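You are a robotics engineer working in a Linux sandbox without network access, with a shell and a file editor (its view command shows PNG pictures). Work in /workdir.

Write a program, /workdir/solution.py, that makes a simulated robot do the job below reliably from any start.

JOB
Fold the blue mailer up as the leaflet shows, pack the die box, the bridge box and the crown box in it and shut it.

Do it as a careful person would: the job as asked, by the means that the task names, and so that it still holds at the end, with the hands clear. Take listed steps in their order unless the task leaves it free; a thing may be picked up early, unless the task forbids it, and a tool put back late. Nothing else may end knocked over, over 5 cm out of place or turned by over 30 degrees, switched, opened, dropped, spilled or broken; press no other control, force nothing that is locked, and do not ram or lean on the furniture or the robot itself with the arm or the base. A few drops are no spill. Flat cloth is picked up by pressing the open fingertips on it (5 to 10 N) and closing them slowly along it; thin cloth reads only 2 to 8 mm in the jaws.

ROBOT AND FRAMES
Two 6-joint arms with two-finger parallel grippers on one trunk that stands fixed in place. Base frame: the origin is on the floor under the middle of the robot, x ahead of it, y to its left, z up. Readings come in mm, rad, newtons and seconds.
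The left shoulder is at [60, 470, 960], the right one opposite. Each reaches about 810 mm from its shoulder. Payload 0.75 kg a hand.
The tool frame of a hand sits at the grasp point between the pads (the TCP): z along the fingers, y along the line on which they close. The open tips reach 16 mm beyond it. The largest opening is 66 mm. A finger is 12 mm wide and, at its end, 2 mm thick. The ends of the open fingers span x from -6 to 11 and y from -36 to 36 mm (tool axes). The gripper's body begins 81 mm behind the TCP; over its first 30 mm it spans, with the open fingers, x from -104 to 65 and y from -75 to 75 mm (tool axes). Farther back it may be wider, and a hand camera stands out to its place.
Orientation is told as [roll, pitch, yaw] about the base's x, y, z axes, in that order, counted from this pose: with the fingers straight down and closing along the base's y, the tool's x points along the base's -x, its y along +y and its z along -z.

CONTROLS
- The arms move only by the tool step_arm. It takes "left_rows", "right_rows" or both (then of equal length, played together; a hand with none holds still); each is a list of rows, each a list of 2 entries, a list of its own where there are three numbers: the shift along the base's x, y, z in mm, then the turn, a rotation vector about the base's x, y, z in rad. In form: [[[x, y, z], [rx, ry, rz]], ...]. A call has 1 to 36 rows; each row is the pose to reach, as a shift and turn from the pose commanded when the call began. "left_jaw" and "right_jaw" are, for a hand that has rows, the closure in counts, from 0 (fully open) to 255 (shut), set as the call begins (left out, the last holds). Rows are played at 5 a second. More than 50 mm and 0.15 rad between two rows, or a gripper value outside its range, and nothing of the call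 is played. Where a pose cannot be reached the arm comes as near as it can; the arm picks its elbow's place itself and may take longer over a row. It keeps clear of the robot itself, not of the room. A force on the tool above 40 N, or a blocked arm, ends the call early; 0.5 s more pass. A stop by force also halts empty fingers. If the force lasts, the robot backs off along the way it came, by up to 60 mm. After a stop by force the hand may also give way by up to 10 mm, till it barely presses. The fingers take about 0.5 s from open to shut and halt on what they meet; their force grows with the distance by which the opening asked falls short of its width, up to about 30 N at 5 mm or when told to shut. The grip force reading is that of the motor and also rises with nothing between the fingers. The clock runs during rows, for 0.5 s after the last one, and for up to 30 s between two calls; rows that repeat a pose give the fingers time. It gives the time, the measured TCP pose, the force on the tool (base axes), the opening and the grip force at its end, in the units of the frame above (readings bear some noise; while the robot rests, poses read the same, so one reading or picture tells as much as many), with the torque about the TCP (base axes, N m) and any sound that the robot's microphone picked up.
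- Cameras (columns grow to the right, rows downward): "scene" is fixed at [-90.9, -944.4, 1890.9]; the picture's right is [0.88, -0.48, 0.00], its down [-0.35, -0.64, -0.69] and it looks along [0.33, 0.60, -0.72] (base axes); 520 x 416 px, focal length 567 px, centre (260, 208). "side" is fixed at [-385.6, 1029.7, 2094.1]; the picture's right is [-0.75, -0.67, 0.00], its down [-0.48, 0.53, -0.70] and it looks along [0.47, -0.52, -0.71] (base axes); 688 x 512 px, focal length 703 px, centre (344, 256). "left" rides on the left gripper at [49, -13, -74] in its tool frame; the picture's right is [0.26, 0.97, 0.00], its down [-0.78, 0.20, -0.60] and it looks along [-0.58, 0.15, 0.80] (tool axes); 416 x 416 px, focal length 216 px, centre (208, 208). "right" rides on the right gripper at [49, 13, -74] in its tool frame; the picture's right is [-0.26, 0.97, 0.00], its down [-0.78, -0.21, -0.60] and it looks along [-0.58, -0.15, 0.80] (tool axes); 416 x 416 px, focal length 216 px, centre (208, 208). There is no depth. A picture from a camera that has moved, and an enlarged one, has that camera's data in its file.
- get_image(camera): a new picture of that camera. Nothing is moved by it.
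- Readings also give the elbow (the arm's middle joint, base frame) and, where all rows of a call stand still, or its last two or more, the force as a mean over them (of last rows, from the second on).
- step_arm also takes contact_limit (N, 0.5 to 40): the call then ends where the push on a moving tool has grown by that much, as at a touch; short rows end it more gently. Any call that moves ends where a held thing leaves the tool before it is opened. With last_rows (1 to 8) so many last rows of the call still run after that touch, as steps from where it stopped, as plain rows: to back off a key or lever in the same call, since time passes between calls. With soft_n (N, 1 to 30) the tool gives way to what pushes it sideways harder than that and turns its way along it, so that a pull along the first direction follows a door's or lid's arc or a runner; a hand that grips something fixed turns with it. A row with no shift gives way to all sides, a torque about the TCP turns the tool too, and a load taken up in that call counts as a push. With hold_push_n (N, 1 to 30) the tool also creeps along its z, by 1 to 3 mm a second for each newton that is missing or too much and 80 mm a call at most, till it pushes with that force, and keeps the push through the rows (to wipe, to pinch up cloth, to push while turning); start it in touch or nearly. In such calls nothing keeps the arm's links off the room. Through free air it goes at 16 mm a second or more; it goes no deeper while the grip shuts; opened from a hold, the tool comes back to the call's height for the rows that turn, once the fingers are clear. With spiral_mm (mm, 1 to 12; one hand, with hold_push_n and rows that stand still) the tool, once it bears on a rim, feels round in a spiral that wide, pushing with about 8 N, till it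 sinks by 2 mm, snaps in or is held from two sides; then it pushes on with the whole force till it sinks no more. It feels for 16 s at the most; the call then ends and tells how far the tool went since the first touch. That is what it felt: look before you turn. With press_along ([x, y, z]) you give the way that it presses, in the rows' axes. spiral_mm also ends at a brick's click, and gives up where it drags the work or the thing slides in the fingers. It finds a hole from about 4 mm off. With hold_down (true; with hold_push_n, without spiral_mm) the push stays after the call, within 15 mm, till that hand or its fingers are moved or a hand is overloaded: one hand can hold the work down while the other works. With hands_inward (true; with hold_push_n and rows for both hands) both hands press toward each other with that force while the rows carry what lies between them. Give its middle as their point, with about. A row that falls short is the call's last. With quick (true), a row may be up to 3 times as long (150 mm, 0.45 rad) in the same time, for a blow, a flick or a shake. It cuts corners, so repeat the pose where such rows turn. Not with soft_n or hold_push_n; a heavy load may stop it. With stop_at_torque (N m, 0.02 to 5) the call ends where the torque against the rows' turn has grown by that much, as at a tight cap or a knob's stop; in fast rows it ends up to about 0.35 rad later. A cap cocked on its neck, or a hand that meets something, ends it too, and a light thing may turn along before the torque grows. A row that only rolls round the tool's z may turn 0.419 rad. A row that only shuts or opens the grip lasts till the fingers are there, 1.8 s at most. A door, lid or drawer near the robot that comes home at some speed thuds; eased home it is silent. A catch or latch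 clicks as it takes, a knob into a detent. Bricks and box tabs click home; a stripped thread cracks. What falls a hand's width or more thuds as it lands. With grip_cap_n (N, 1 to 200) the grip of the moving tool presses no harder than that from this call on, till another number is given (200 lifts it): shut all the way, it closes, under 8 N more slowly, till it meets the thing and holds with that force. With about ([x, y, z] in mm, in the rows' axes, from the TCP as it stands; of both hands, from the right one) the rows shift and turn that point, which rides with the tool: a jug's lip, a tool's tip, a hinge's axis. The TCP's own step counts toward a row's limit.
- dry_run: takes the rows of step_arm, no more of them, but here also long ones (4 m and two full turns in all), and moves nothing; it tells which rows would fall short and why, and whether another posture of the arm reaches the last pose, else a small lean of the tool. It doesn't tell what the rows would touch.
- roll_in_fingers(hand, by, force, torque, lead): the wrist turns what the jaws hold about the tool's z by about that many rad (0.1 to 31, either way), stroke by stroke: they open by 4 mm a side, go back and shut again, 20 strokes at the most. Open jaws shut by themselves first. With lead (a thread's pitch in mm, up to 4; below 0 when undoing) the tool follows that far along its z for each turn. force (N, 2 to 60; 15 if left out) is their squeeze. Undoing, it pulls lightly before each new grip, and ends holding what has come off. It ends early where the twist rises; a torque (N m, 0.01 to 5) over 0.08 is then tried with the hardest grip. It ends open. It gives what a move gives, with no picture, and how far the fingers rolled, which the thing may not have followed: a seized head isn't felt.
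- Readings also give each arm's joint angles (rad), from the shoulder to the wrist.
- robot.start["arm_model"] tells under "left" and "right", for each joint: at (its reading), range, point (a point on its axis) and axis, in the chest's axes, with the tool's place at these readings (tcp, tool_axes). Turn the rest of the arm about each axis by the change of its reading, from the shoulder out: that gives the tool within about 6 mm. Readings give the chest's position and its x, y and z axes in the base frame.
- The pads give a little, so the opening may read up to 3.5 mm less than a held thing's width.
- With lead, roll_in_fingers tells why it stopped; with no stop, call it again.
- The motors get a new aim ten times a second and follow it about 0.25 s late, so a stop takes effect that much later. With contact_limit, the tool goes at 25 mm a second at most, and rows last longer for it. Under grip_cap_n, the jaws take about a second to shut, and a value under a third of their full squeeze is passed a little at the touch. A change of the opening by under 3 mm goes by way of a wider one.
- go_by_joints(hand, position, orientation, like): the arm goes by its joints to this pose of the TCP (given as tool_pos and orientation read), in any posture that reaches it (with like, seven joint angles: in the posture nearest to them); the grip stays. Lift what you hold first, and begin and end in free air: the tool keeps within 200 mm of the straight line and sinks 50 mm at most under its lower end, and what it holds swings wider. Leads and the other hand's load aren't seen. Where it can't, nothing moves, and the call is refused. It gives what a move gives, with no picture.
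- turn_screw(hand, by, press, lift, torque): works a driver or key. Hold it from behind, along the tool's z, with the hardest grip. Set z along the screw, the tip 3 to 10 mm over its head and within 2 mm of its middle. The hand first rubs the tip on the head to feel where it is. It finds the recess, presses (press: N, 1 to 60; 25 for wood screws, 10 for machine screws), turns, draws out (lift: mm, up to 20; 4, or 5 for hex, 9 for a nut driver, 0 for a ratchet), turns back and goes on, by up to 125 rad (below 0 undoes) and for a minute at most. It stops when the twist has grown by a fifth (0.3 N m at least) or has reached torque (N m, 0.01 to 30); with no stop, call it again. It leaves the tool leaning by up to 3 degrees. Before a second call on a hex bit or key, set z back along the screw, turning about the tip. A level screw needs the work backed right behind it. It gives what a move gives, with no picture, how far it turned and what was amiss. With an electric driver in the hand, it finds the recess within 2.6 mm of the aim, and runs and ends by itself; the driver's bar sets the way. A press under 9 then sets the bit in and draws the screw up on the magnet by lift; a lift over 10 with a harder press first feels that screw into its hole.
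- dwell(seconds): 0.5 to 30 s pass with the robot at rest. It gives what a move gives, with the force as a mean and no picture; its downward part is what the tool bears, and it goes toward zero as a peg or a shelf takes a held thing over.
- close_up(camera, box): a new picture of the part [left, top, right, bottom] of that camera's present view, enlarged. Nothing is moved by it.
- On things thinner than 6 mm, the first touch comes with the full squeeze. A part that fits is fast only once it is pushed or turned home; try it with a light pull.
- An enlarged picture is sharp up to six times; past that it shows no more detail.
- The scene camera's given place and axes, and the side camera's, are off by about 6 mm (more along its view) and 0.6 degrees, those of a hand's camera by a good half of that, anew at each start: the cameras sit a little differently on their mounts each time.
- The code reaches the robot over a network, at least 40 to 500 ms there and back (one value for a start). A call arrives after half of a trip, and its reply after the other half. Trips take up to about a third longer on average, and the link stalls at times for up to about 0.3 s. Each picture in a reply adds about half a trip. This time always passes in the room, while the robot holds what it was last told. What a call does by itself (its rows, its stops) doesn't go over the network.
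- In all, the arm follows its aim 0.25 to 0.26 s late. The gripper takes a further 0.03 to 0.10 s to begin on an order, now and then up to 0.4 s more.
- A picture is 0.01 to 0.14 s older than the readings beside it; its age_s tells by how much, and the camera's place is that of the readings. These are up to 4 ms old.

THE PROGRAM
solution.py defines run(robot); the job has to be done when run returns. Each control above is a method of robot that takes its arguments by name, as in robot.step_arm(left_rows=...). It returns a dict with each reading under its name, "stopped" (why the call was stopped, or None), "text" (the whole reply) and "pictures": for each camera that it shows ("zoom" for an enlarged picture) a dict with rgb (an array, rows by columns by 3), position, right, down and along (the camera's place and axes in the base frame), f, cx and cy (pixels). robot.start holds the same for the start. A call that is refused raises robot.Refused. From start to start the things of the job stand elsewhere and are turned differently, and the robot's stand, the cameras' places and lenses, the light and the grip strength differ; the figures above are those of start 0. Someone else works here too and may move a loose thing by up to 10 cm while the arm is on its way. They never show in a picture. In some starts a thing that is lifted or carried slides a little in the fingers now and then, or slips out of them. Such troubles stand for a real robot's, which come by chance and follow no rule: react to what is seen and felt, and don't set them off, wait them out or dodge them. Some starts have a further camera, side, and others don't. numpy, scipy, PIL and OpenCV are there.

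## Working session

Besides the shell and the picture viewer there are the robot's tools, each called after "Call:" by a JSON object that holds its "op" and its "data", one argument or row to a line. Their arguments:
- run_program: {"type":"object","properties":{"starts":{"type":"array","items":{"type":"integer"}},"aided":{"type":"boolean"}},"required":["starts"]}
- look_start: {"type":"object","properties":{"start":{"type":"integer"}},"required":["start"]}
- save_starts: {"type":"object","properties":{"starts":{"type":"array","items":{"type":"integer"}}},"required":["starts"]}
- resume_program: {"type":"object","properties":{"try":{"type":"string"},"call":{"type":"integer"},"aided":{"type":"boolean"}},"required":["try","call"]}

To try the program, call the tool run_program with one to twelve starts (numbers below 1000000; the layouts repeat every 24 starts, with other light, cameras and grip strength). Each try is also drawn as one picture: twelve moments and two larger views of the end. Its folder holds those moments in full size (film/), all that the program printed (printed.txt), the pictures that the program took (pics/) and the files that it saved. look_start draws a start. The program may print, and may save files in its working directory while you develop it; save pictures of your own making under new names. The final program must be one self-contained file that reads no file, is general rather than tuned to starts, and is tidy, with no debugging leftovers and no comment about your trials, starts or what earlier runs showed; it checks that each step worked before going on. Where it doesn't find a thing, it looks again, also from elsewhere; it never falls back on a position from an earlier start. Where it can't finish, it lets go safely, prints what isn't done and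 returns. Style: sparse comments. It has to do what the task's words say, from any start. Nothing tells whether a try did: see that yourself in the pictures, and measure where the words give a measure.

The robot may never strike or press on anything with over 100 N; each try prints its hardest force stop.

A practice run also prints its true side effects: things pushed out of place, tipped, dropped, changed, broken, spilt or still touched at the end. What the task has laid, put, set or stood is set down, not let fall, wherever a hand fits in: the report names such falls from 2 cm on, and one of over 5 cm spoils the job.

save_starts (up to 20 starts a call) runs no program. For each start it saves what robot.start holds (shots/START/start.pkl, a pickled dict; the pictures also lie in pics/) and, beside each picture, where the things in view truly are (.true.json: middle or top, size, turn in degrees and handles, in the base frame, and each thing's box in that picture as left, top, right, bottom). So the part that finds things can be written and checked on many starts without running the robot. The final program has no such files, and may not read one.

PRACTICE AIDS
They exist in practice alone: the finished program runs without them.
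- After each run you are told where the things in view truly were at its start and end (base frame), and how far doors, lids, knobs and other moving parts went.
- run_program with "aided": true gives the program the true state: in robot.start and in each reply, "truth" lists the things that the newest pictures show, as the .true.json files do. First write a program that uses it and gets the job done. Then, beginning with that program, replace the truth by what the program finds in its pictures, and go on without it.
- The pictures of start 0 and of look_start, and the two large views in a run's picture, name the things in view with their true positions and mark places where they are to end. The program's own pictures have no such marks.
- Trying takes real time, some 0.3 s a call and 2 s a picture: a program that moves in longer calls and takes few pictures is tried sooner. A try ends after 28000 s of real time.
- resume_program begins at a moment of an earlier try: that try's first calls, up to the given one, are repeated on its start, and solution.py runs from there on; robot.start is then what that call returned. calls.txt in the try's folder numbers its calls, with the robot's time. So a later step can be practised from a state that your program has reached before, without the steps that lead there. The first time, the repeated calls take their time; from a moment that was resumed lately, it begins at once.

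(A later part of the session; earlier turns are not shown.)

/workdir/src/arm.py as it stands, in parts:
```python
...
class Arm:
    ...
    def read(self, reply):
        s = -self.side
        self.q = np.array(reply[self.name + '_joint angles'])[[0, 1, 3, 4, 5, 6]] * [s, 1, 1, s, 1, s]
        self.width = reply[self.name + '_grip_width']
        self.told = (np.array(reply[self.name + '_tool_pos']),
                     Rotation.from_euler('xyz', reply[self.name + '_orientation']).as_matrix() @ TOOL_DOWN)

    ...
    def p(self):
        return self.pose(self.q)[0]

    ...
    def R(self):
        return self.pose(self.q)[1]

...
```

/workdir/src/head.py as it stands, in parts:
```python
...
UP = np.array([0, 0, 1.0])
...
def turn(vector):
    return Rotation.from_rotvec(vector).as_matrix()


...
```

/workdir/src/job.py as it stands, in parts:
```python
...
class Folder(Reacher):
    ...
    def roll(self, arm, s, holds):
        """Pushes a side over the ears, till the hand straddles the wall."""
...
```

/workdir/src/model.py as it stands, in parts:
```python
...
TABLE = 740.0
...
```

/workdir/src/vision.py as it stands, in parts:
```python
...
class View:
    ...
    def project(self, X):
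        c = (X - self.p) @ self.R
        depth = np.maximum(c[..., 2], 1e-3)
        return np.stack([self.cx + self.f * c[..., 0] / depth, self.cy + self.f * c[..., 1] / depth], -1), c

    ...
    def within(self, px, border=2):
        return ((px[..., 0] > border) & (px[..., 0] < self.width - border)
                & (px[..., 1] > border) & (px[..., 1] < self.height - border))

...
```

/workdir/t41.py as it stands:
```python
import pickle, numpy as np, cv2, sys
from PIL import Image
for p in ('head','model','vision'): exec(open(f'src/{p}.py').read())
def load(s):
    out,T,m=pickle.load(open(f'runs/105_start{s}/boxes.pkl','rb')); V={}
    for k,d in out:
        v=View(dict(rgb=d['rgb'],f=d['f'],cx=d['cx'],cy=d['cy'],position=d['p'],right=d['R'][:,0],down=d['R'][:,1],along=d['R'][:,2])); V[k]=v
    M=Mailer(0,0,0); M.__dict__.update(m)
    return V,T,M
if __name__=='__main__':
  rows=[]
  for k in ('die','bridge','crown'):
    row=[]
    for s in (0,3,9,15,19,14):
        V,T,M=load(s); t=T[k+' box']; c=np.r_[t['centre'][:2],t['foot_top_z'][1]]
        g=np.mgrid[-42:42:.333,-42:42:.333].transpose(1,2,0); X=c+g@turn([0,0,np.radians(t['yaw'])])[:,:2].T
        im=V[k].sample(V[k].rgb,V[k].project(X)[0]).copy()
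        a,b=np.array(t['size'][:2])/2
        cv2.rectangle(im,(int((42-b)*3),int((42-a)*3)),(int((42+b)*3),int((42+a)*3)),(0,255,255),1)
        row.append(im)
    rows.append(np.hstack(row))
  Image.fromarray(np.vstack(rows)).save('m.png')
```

View /workdir/m.png

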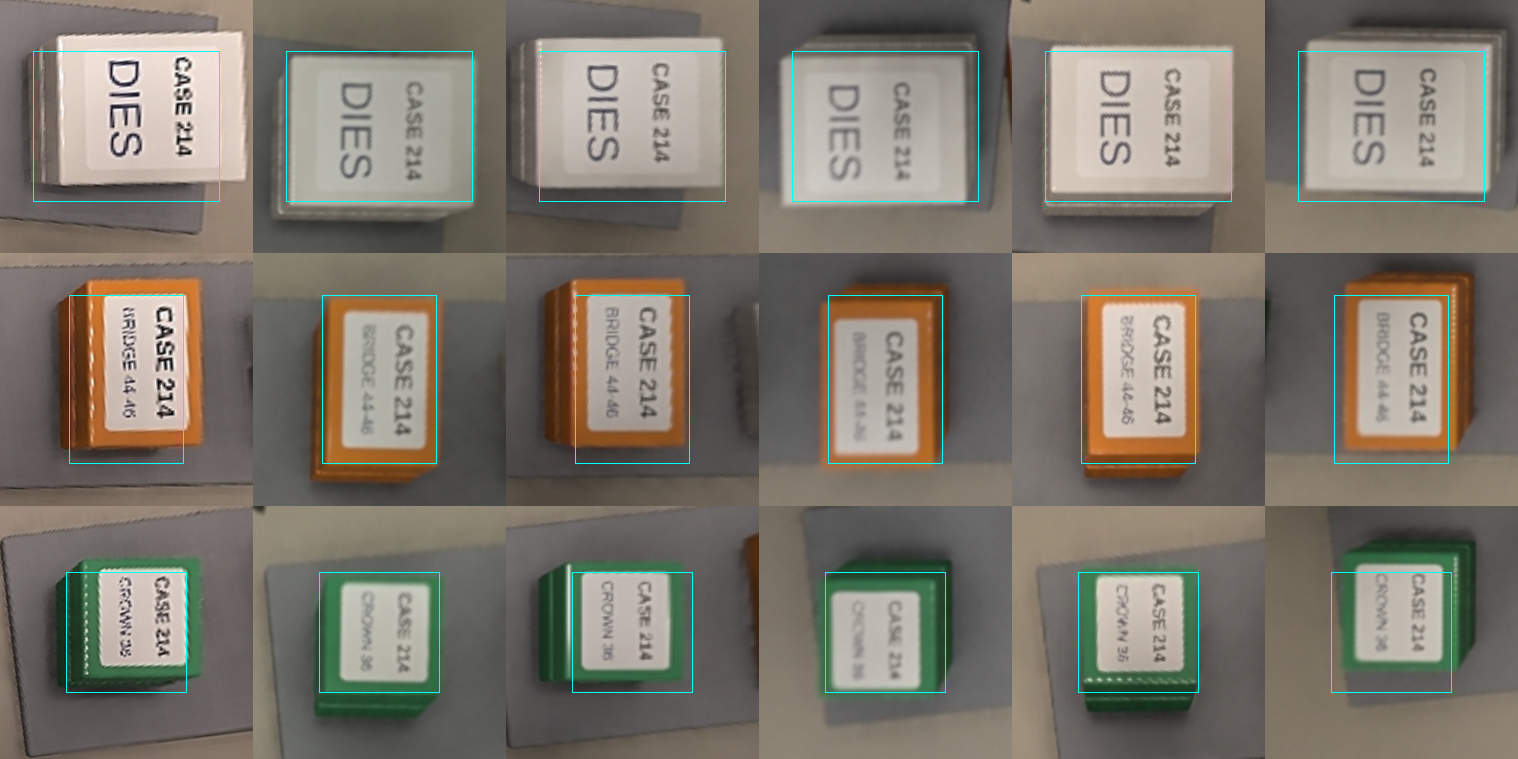

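```bash
cd /workdir && cat > src/boxes.py <<'EOF'
# ---------------------------------------------------------------- the other things
# name: size, the patch that marks its top, and how that stands out, from the logarithms of red, green and blue
KINDS = {
    'die box': ((50, 62, 20), (49, 61), lambda r, g, b: np.minimum(np.minimum(r, g), b) / 0.25),
    'bridge box': ((56, 38, 18), (46, 27.5), lambda r, g, b: (b - r) / 0.7),
    'crown box': ((40, 40, 18), (32, 29), lambda r, g, b: (np.maximum(r, b) - g) / 0.3),
    'board': ((85, 240, 5), (85, 240), lambda r, g, b: (b - 2 * r) / 0.2),
}
BOXES = list(KINDS)[:3]


class Block:
    """A box or the board; p is the middle of its underside."""

    def __init__(self, name, p, yaw):
        self.name, self.size, self.p, self.yaw = name, np.array(KINDS[name][0], float), np.array(p, float), yaw
        self.R = turn(yaw * UP)

    def cloud(self, step=9):
        """Points all over its top."""
        a, b = (np.linspace(-half, half, 2 + int(2 * half / step)) for half in self.size[:2] / 2)
        return self.p + np.stack(np.broadcast_arrays(a[:, None], b, self.size[2]), -1).reshape(-1, 3) @ self.R.T

    def gap(self, points):
        """How far, seen from above, the nearest of these points is; below zero if it lies inside."""
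        off = np.abs((points - self.p) @ self.R[:, :2]) - self.size[:2] / 2
        return (np.linalg.norm(np.maximum(off, 0), axis=1) + np.minimum(off.max(1), 0)).min()


def from_above(view, centre, half, step):
    """The view laid on the level plane through centre, as logarithms of its colours, and where it shows nothing."""
    offsets = np.arange(-half, half + 1) * step
    px, c = view.project(centre + np.stack(np.broadcast_arrays(offsets[:, None], offsets, 0), -1))
    px = np.clip(px, -5, 2000)
    hidden = ~view.within(px) | (c[..., 2] < 30) | (view.sample(view.dark, px) > 0.5)
    return np.log(view.sample(view.rgb, px).astype(np.float32) + 8), hidden


def match(name, view, centre, radius, step, yaws):
    """The likeliest place of a block round centre, and the share of its outline that was seen there."""
    size, patch, contrast = KINDS[name]
    a, b = np.array(patch) / 2 / step
    half, span = int(radius / step + np.hypot(a, b) + 6), max(1, round(1.5 / step))
    colours, hidden = from_above(view, centre + size[2] * UP, half, step)
    image = cv2.morphologyEx(contrast(*colours.transpose(2, 0, 1)), cv2.MORPH_CLOSE, np.ones((int(4 / step) | 1,) * 2))
    image = cv2.GaussianBlur(image, (0, 0), 0.7)
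    image[hidden & (colours.max(2) < np.median(colours.max(2)) - 0.5)] = np.nan
    near = np.hypot(*np.mgrid[-half:half + 1, -half:half + 1]) * step <= radius

    def shifted(values, rows, columns):
        return cv2.warpAffine(values, np.float32([[1, 0, -columns], [0, 1, -rows]]), values.shape)

    best = -1, None
    for yaw in yaws:
        spun = cv2.warpAffine(image, cv2.getRotationMatrix2D((half, half), -np.degrees(yaw), 1), image.shape)
        down, across = (np.nan_to_num(np.tanh(np.roll(spun, -span, k) - np.roll(spun, span, k))) for k in (0, 1))
        down, across = cv2.blur(down, (int(1.7 * b) | 1, 1)), cv2.blur(across, (1, int(1.7 * a) | 1))
        sides = np.array([shifted(down, -a, 0), -shifted(down, a, 0), shifted(across, 0, -b), -shifted(across, 0, b)])
        score = (sides.sum(0) + sides.min(0)) / 5 * near
        at = np.unravel_index(score.argmax(), score.shape)
        if score[at] > best[0]:
            best = score[at], Block(name, centre + turn(yaw * UP) @ np.r_[(np.array(at) - half) * step, 0], yaw)
    return best


def spot(name, views, centre, radius):
    """Searches the views for a block that stands level with centre; gives it and how sure that is."""
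    step = 3.5 if name == 'board' else 1.7
    found = []
    for view in views:
        _, rough = match(name, view, centre, radius, step, np.radians(np.arange(0, 180, 2 * step + (-3 if step > 3 else 4))))
        found.append(match(name, view, rough.p, 3 * step, step / 3, rough.yaw + np.radians(np.arange(-5, 5.1, 0.7))))
    score, block = max(found, key=lambda entry: entry[0])
    return block, score


def table_edges(views, blank):
    """The x of the table's near edge and the y of its right one."""
    centre, half, step = np.array([450, 50, TABLE]), 110, 4
    x, y = centre[:2, None] + np.arange(-half, half + 1) * step
    beside = cdist(np.stack(np.broadcast_arrays(x[:, None], y), -1).reshape(-1, 2), blank.cloud()[::3, :2]).min(1)
    beside = beside.reshape(len(x), len(y))
    votes = 0
    for view in views:
        colours, hidden = from_above(view, centre, half, step)
        looks = np.stack([colours[..., 0] - colours[..., 2], colours[..., 1]], -1)
        sample = ~hidden & (beside > 15) & (beside < 60) & (x[:, None] > blank.p[0])
        if sample.sum() > 150:
            warmth, light = (looks - np.median(looks[sample], 0)).transpose(2, 0, 1)
            votes = votes + np.where((np.abs(warmth) < 0.09) & (light > -0.35), 1, -1) * (~hidden & (beside > 12))
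    near = x[np.cumsum(votes[:, np.abs(y - 150) < 270].sum(1)[x < blank.p[0]]).argmin()]
    right = y[np.cumsum(votes[(x > near + 10) & (x < near + 420)].sum(0)[y < 0]).argmin()]
    return near - 8, right
EOF
cat > t42.py <<'EOF'
__name__='x'; exec(open('t41.py').read()); exec(open('src/boxes.py').read())
import time
np.set_printoptions(precision=1,suppress=True,linewidth=200)
for s in (0,3,6,9,15,19,14):
    V,T,M=load(s); bias=M.p[:2]-T['blue mailer']['centre'][:2]
    for v in V.values(): v.dark=(v.rgb.max(2)<55).astype(np.float32)
    t0=time.time()
    print(s,'bias',bias,'edges',table_edges([V[k] for k in ('scene','side','over') if k in V],M), [table_edges([V[k]],M) for k in ('scene','over','over2')])
    for name in KINDS:
        t=T['dispatch board' if name=='board' else name]; o=[]
        for k in ('scene','side','over',name.split()[0]):
            if k not in V: continue
            B,sc=spot(name,[V[k]],np.array([480,-110,740. if name=='board' else 745]),330)
            per=90 if name=='crown box' else 180
            o.append(f"{k[:4]} {B.p[:2]-t['centre'][:2]-bias} {(np.degrees(B.yaw)-t['yaw']+per/2)%per-per/2:5.1f} {sc:.2f}")
        print('  ',name[:5],' | '.join(o))
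    print('   ',round(time.time()-t0,1))
EOF
python t42.py
```

```text
0 bias [-0.9  6.7] edges (np.float64(290.0), np.float64(-162.0)) [(np.float64(290.0), np.float64(-162.0)), (np.float64(286.0), np.float64(-162.0)), (np.float64(290.0), np.float64(-162.0))]
   die b scen [4.6 4.4]   0.4 0.82 | side [3.6 3.9]   1.8 0.97 | over [4.3 5. ]   1.8 0.94 | die [5.2 2.2]   1.8 0.95
   bridg scen [5.4 1.8]   1.1 0.26 | side [4.7 1.7]   0.1 0.65 | over [3.1 3.5]   2.2 0.35 | brid [4.5 1. ]   0.8 0.68
   crown scen [58.8 40. ]   1.5 0.26 | side [5.7 1.3]  -0.6 0.48 | over [3.9 1.3]   0.8 0.58 | crow [ 4.7 -0.8]   0.1 0.59
   board scen [-49.8 234.4] -21.4 0.25 | side [2.  6.9]   2.4 0.51 | over [2.6 1.9]   1.2 0.38
    3.2
3 bias [ 3.9 -1.2] edges (np.float64(286.0), np.float64(-174.0)) [(np.float64(282.0), np.float64(-174.0)), (np.float64(286.0), np.float64(-174.0)), (np.float64(290.0), np.float64(-174.0))]
   die b scen [-7.4 -1.6]  -0.6 0.97 | side [-7.2 -2.8]  -0.6 0.97 | over [-3.1 -3.3]  -0.6 0.87 | die [-3.6 -0.9]  -0.6 0.92
   bridg scen [-7.  -0.3]  -1.6 0.70 | side [-6.8 -1.6]  -0.9 0.71 | over [-3.3 -2. ]  -0.9 0.52 | brid [-2.8  0.2]  -0.9 0.73
   crown scen [-5.9  1.4]  -0.9 0.58 | side [-6.1 -0.4]  -0.9 0.59 | over [ 58.5 -47.2]   5.3 0.29 | crow [-2.8  0. ]  -0.2 0.57
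   board scen [-14.8   4.3]  -0.8 0.32 | side [-139.4   43.5]  -1.5 0.35 | over [-4.1 -4.3]  -1.5 0.29
    2.9
6 bias [3.1 1. ] edges (np.float64(286.0), np.float64(-270.0)) [(np.float64(286.0), np.float64(-274.0)), (np.float64(286.0), np.float64(-274.0)), (np.float64(286.0), np.float64(-274.0))]
   die b scen [-6.2 -3.4]  -1.3 0.98 | side [-6.3 -1.4]  -2.0 0.98 | over [-3.4 -4.2]  -2.0 0.87 | die [-6.1 -3.4]  -2.0 0.86
   bridg scen [-7.  -4.1]  -1.7 0.60 | side [-7.4 -2.3]  -1.0 0.62 | over [-4.6 -4.7]  -1.3 0.44 | brid [-5.  -1.5]  -1.3 0.67
   crown scen [-8.4 -4.6]  -1.3 0.52 | side [-55.1  91.6]  -1.0 0.35 | over [-77.4  44.1]  -1.1 0.28 | crow [-6.  -3.2]  -1.3 0.60
   board scen [-203.2  196.9]  51.0 0.31 | side [-9.   2.7]  -1.7 0.45 | over [-198.3  137.2]  56.7 0.31
    3.0
9 bias [-4.9  2.9] edges (np.float64(230.0), np.float64(-370.0)) [(np.float64(230.0), np.float64(-366.0)), (np.float64(2.0), np.float64(-182.0)), (np.float64(230.0), np.float64(-370.0))]
   die b scen [0.3 1.2]   0.5 0.97 | side [0.5 0.1]   0.2 0.99 | over [0.9 0.4]   0.9 0.97 | die [1.4 0.8]   0.2 0.95
   bridg scen [0.4 2. ]   0.2 0.62 | side [0.7 0.2]  -0.5 0.69 | over [0.7 0.2]  -0.5 0.62 | brid [1.2 1.8]   0.2 0.65
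   crown scen [0.7 2.3]   0.2 0.50 | side [ 1.2 -0.6]   0.2 0.55 | over [69.9 20.1]   4.8 0.32 | crow [47.8 33.5]  17.8 0.34
   board scen [-0.7  4.9]   1.1 0.55 | side [ 2.  -0.9]   0.6 0.54 | over [-51.4 -27. ]   0.6 0.38
    3.0
15 bias [1.5 1.8] edges (np.float64(238.0), np.float64(-222.0)) [(np.float64(370.0), np.float64(-218.0)), (np.float64(238.0), np.float64(-222.0)), (np.float64(238.0), np.float64(-222.0))]
   die b scen [103.3 -13.7]  -5.8 0.48 | side [ 4.6 -1.3]   0.2 0.98 | over [ 72.3 -17.7]  -4.4 0.64 | die [ 2.9 -0.8]   0.9 0.94
   bridg scen [4.2 0.6]   0.2 0.69 | side [3.5 0. ]   0.2 0.64 | over [ 0.8 -3. ]   0.2 0.37 | brid [ 1.7 -0.8]   0.9 0.70
   crown scen [4.6 1.3]   1.6 0.50 | side [3.7 0.3]   0.9 0.57 | over [ 1.1 -0.7]   0.9 0.49 | crow [ 1.6 -0.8]   0.9 0.56
   board scen [3.7 1.7]   0.2 0.26 | side [ 6.8 -1.2]   0.9 0.48 | over [ 0.8 -1.3]   0.2 0.34
    3.0
19 bias [2.9 2. ] edges (np.float64(238.0), np.float64(-166.0)) [(np.float64(238.0), np.float64(-166.0)), (np.float64(238.0), np.float64(-170.0)), (np.float64(238.0), np.float64(-170.0))]
   die b scen [-0.   4.1]  -0.3 0.93 | side [0.9 3.1]  -0.3 0.94 | over [-0.5 -0. ]  -0.3 0.95 | die [-1.2 -0.3]  -0.3 0.91
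   bridg scen [1.3 2.8]   0.0 0.58 | side [1.9 1.7]   0.7 0.56 | over [ 0.3 -1.2]   0.7 0.21 | brid [-0.3 -0.9]   0.7 0.64
   crown scen [57.4 -6.4]   2.1 0.38 | side [83.  -8.3]   9.4 0.32 | over [ 0.1 -2.3]  -1.4 0.34 | crow [-1.3 -0.5]   2.1 0.53
   board scen [-7.1 12.8]  -0.2 0.29 | side [6.1 9.9]   1.7 0.41 | over [-0.3 -3.8]  -0.7 0.38
    2.9
14 bias [-1.6 -4.5] edges (np.float64(282.0), np.float64(-278.0)) [(np.float64(282.0), np.float64(-278.0)), (np.float64(282.0), np.float64(-282.0)), (np.float64(282.0), np.float64(-278.0))]
   die b scen [-4.   2.2]   0.7 0.94 | side [-3.4  1.1]  -1.4 0.95 | over [-0.   0.5]  -1.4 0.98 | die [-0.6  1.1]  -0.7 0.94
   bridg scen [-3.7  0.7]  -0.4 0.73 | side [-3.8  0.1]  -0.4 0.74 | over [-1.2 -1.4]  -0.4 0.64 | brid [-2.1  0.4]  -0.4 0.73
   crown scen [-3.9 -0.6]   0.3 0.49 | side [-4.1 -1.7]   1.0 0.67 | over [-1.7 -3.5]   0.3 0.46 | crow [-2.9 -1.4]   0.3 0.60
   board scen [-5.9  6.3]  -1.4 0.40 | side [-4.9 -1. ]  -0.7 0.61 | over [-1.4 -1.6]  -1.4 0.63
    3.0
```

```bash
cd /workdir && python - <<'EOF'
s=open('src/boxes.py').read()
s=s.replace("""    image = cv2.morphologyEx(contrast(*colours.transpose(2, 0, 1)), cv2.MORPH_CLOSE, np.ones((int(4 / step) | 1,) * 2))
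    image = cv2.GaussianBlur(image, (0, 0), 0.7)
""","""    image = cv2.GaussianBlur(contrast(*colours.transpose(2, 0, 1)), (0, 0), 0.6)
""")
s=s.replace("max(1, round(1.5 / step))","max(1, round((4 if name == 'board' else 1.7) / step))")
s=s.replace("(b - r) / 0.7","(b - r) / 0.5").replace("- g) / 0.3","- g) / 0.2").replace("(b - 2 * r) / 0.2","(b - 2 * r) / 0.15")
open('src/boxes.py','w').write(s)
EOF
python t42.py | cut -c1-170 | grep -v bias
```

```text
   die b scen [4.3 4.9]   0.4 0.83 | side [3.6 3.9]   1.8 0.98 | over [4.3 5. ]   1.8 0.95 | die [5.2 2.2]   1.8 0.97
   bridg scen [4.7 3.1]  -0.6 0.39 | side [5.  2.4]   0.8 0.97 | over [3.6 3.7]   0.1 0.46 | brid [4.5 1. ]   0.8 0.98
   crown scen [59.1 41.3]  -2.0 0.33 | side [5.9 0.8]   0.8 0.91 | over [3.5 2.3]   0.8 0.88 | crow [ 4.5 -0.3]   0.8 0.97
   board scen [-49.  245.7] -21.2 0.40 | side [5.6 4.8]   1.7 0.80 | over [-0.5  0.4]   1.2 0.72
    3.1
   die b scen [-7.4 -1.6]  -0.6 0.98 | side [-7.2 -2.8]  -0.6 0.98 | over [-3.2 -3.3]  -0.6 0.87 | die [-3.1 -1. ]  -0.6 0.96
   bridg scen [-6.5 -0.5]  -0.9 0.94 | side [-5.9 -1.4]  -1.3 0.95 | over [-2.8 -2.1]  -0.9 0.67 | brid [-2.   0.6]  -0.9 0.97
   crown scen [-6.2  0.9]  -0.9 0.94 | side [-5.8  0.1]  -0.9 0.92 | over [ 58.4 -47.7]   4.6 0.35 | crow [-2.6  0.5]  -0.9 0.92
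   board scen [-13.1   2.2]  -1.3 0.65 | side [-10.    0.2]  -0.1 0.62 | over [-4.5 -5.5]  -2.2 0.45
    3.0
   die b scen [-6.2 -3.4]  -1.3 0.98 | side [-6.3 -1.4]  -2.0 0.98 | over [-3.4 -4.2]  -2.0 0.87 | die [-6.1 -3.4]  -2.0 0.94
   bridg scen [-6.9 -3.3]  -1.0 0.90 | side [-6.9 -2.8]  -1.3 0.91 | over [-4.6 -4.7]  -2.0 0.61 | brid [-4.6 -1.1]  -1.3 0.97
   crown scen [-8.2 -3.8]  -1.3 0.86 | side [-8.3 -3.8]  -1.3 0.88 | over [-77.9  43.9]  -0.4 0.41 | crow [-5.5 -2.9]  -1.3 0.96
   board scen [-11.7  -4.2]   0.7 0.62 | side [-6.8  1.4]  -2.4 0.77 | over [-198.2  132.7]  59.5 0.43
    3.0
   die b scen [0.3 1.2]   0.5 0.97 | side [0.5 0.1]   0.2 0.99 | over [0.9 0.4]   0.9 0.97 | die [1.7 0.3]   0.9 0.97
   bridg scen [0.2 1.2]   0.2 0.87 | side [-0.   0.5]   0.2 0.95 | over [0.7 0.2]   0.2 0.89 | brid [1.7 2. ]   0.2 0.97
   crown scen [0.6 1. ]   0.2 0.75 | side [ 1. -0.]   0.2 0.87 | over [ 1. -0.]   0.9 0.65 | crow [1.5 0.2]   0.2 0.96
   board scen [-0.7  2.3]   0.4 0.81 | side [ 2.  -0.9]   0.6 0.94 | over [-50.8 -25.4]  -0.8 0.55
    3.0
   die b scen [103.4 -13.1]  -5.8 0.49 | side [ 4.6 -1.3]   0.2 0.99 | over [ 72.3 -17.6]  -4.4 0.65 | die [ 2.9 -0.8]   0.9 0.96
   bridg scen [ 4.1 -0. ]   0.2 0.95 | side [3.5 0. ]   0.2 0.95 | over [ 0.8 -3. ]   0.2 0.50 | brid [ 2.3 -0.4]   0.2 0.95
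   crown scen [4.4 0.7]   0.2 0.89 | side [3.9 0.9]   0.2 0.95 | over [ 1.2 -0.2]   0.2 0.75 | crow [ 2.3 -0.5]   0.2 0.90
   board scen [5.1 2.6]   0.9 0.37 | side [13.4 -3.6]   0.2 0.67 | over [ 4.5 -0.8]   0.2 0.52
    3.1
   die b scen [-0.   4.1]  -0.3 0.93 | side [0.9 3.1]  -0.3 0.96 | over [-0.5 -0. ]  -0.3 0.96 | die [-1.2 -0.3]  -0.3 0.97
   bridg scen [1.  2.3]   0.7 0.81 | side [1.7 1.3]   0.0 0.83 | over [ 1.2 -1.8]   0.7 0.32 | brid [ 0.  -0.4]   0.7 0.97
   crown scen [0.8 1.4]   0.7 0.77 | side [83.  -8.3]   9.4 0.39 | over [-0.7 -2.4]  -2.1 0.47 | crow [-1. -0.]   0.0 0.95
   board scen [-8.3 10.8]  -0.2 0.59 | side [4.5 2.7]   1.0 0.56 | over [ 1.1 -6. ]  -2.8 0.56
    3.1
   die b scen [-2.8  2.2]  -2.1 0.99 | side [-2.9  1.1]  -0.7 0.99 | over [-0.  1.]  -1.4 0.99 | die [-0.6  1.1]  -0.7 0.97
   bridg scen [-3.7  0.7]  -0.4 0.96 | side [-3.8  0.1]  -0.4 0.97 | over [-0.5 -0.9]  -0.4 0.83 | brid [-1.4  0.9]  -0.4 0.97
   crown scen [-4.  -1.1]  -0.4 0.86 | side [-4.1 -1.7]  -0.4 0.98 | over [-1.  -3.1]  -0.4 0.67 | crow [-2.4 -1.6]  -0.4 0.96
   board scen [-3.1  2.3]  -1.4 0.75 | side [-4.9 -1. ]  -0.7 0.97 | over [-1.2 -0.4]  -1.4 0.84
    3.0
```

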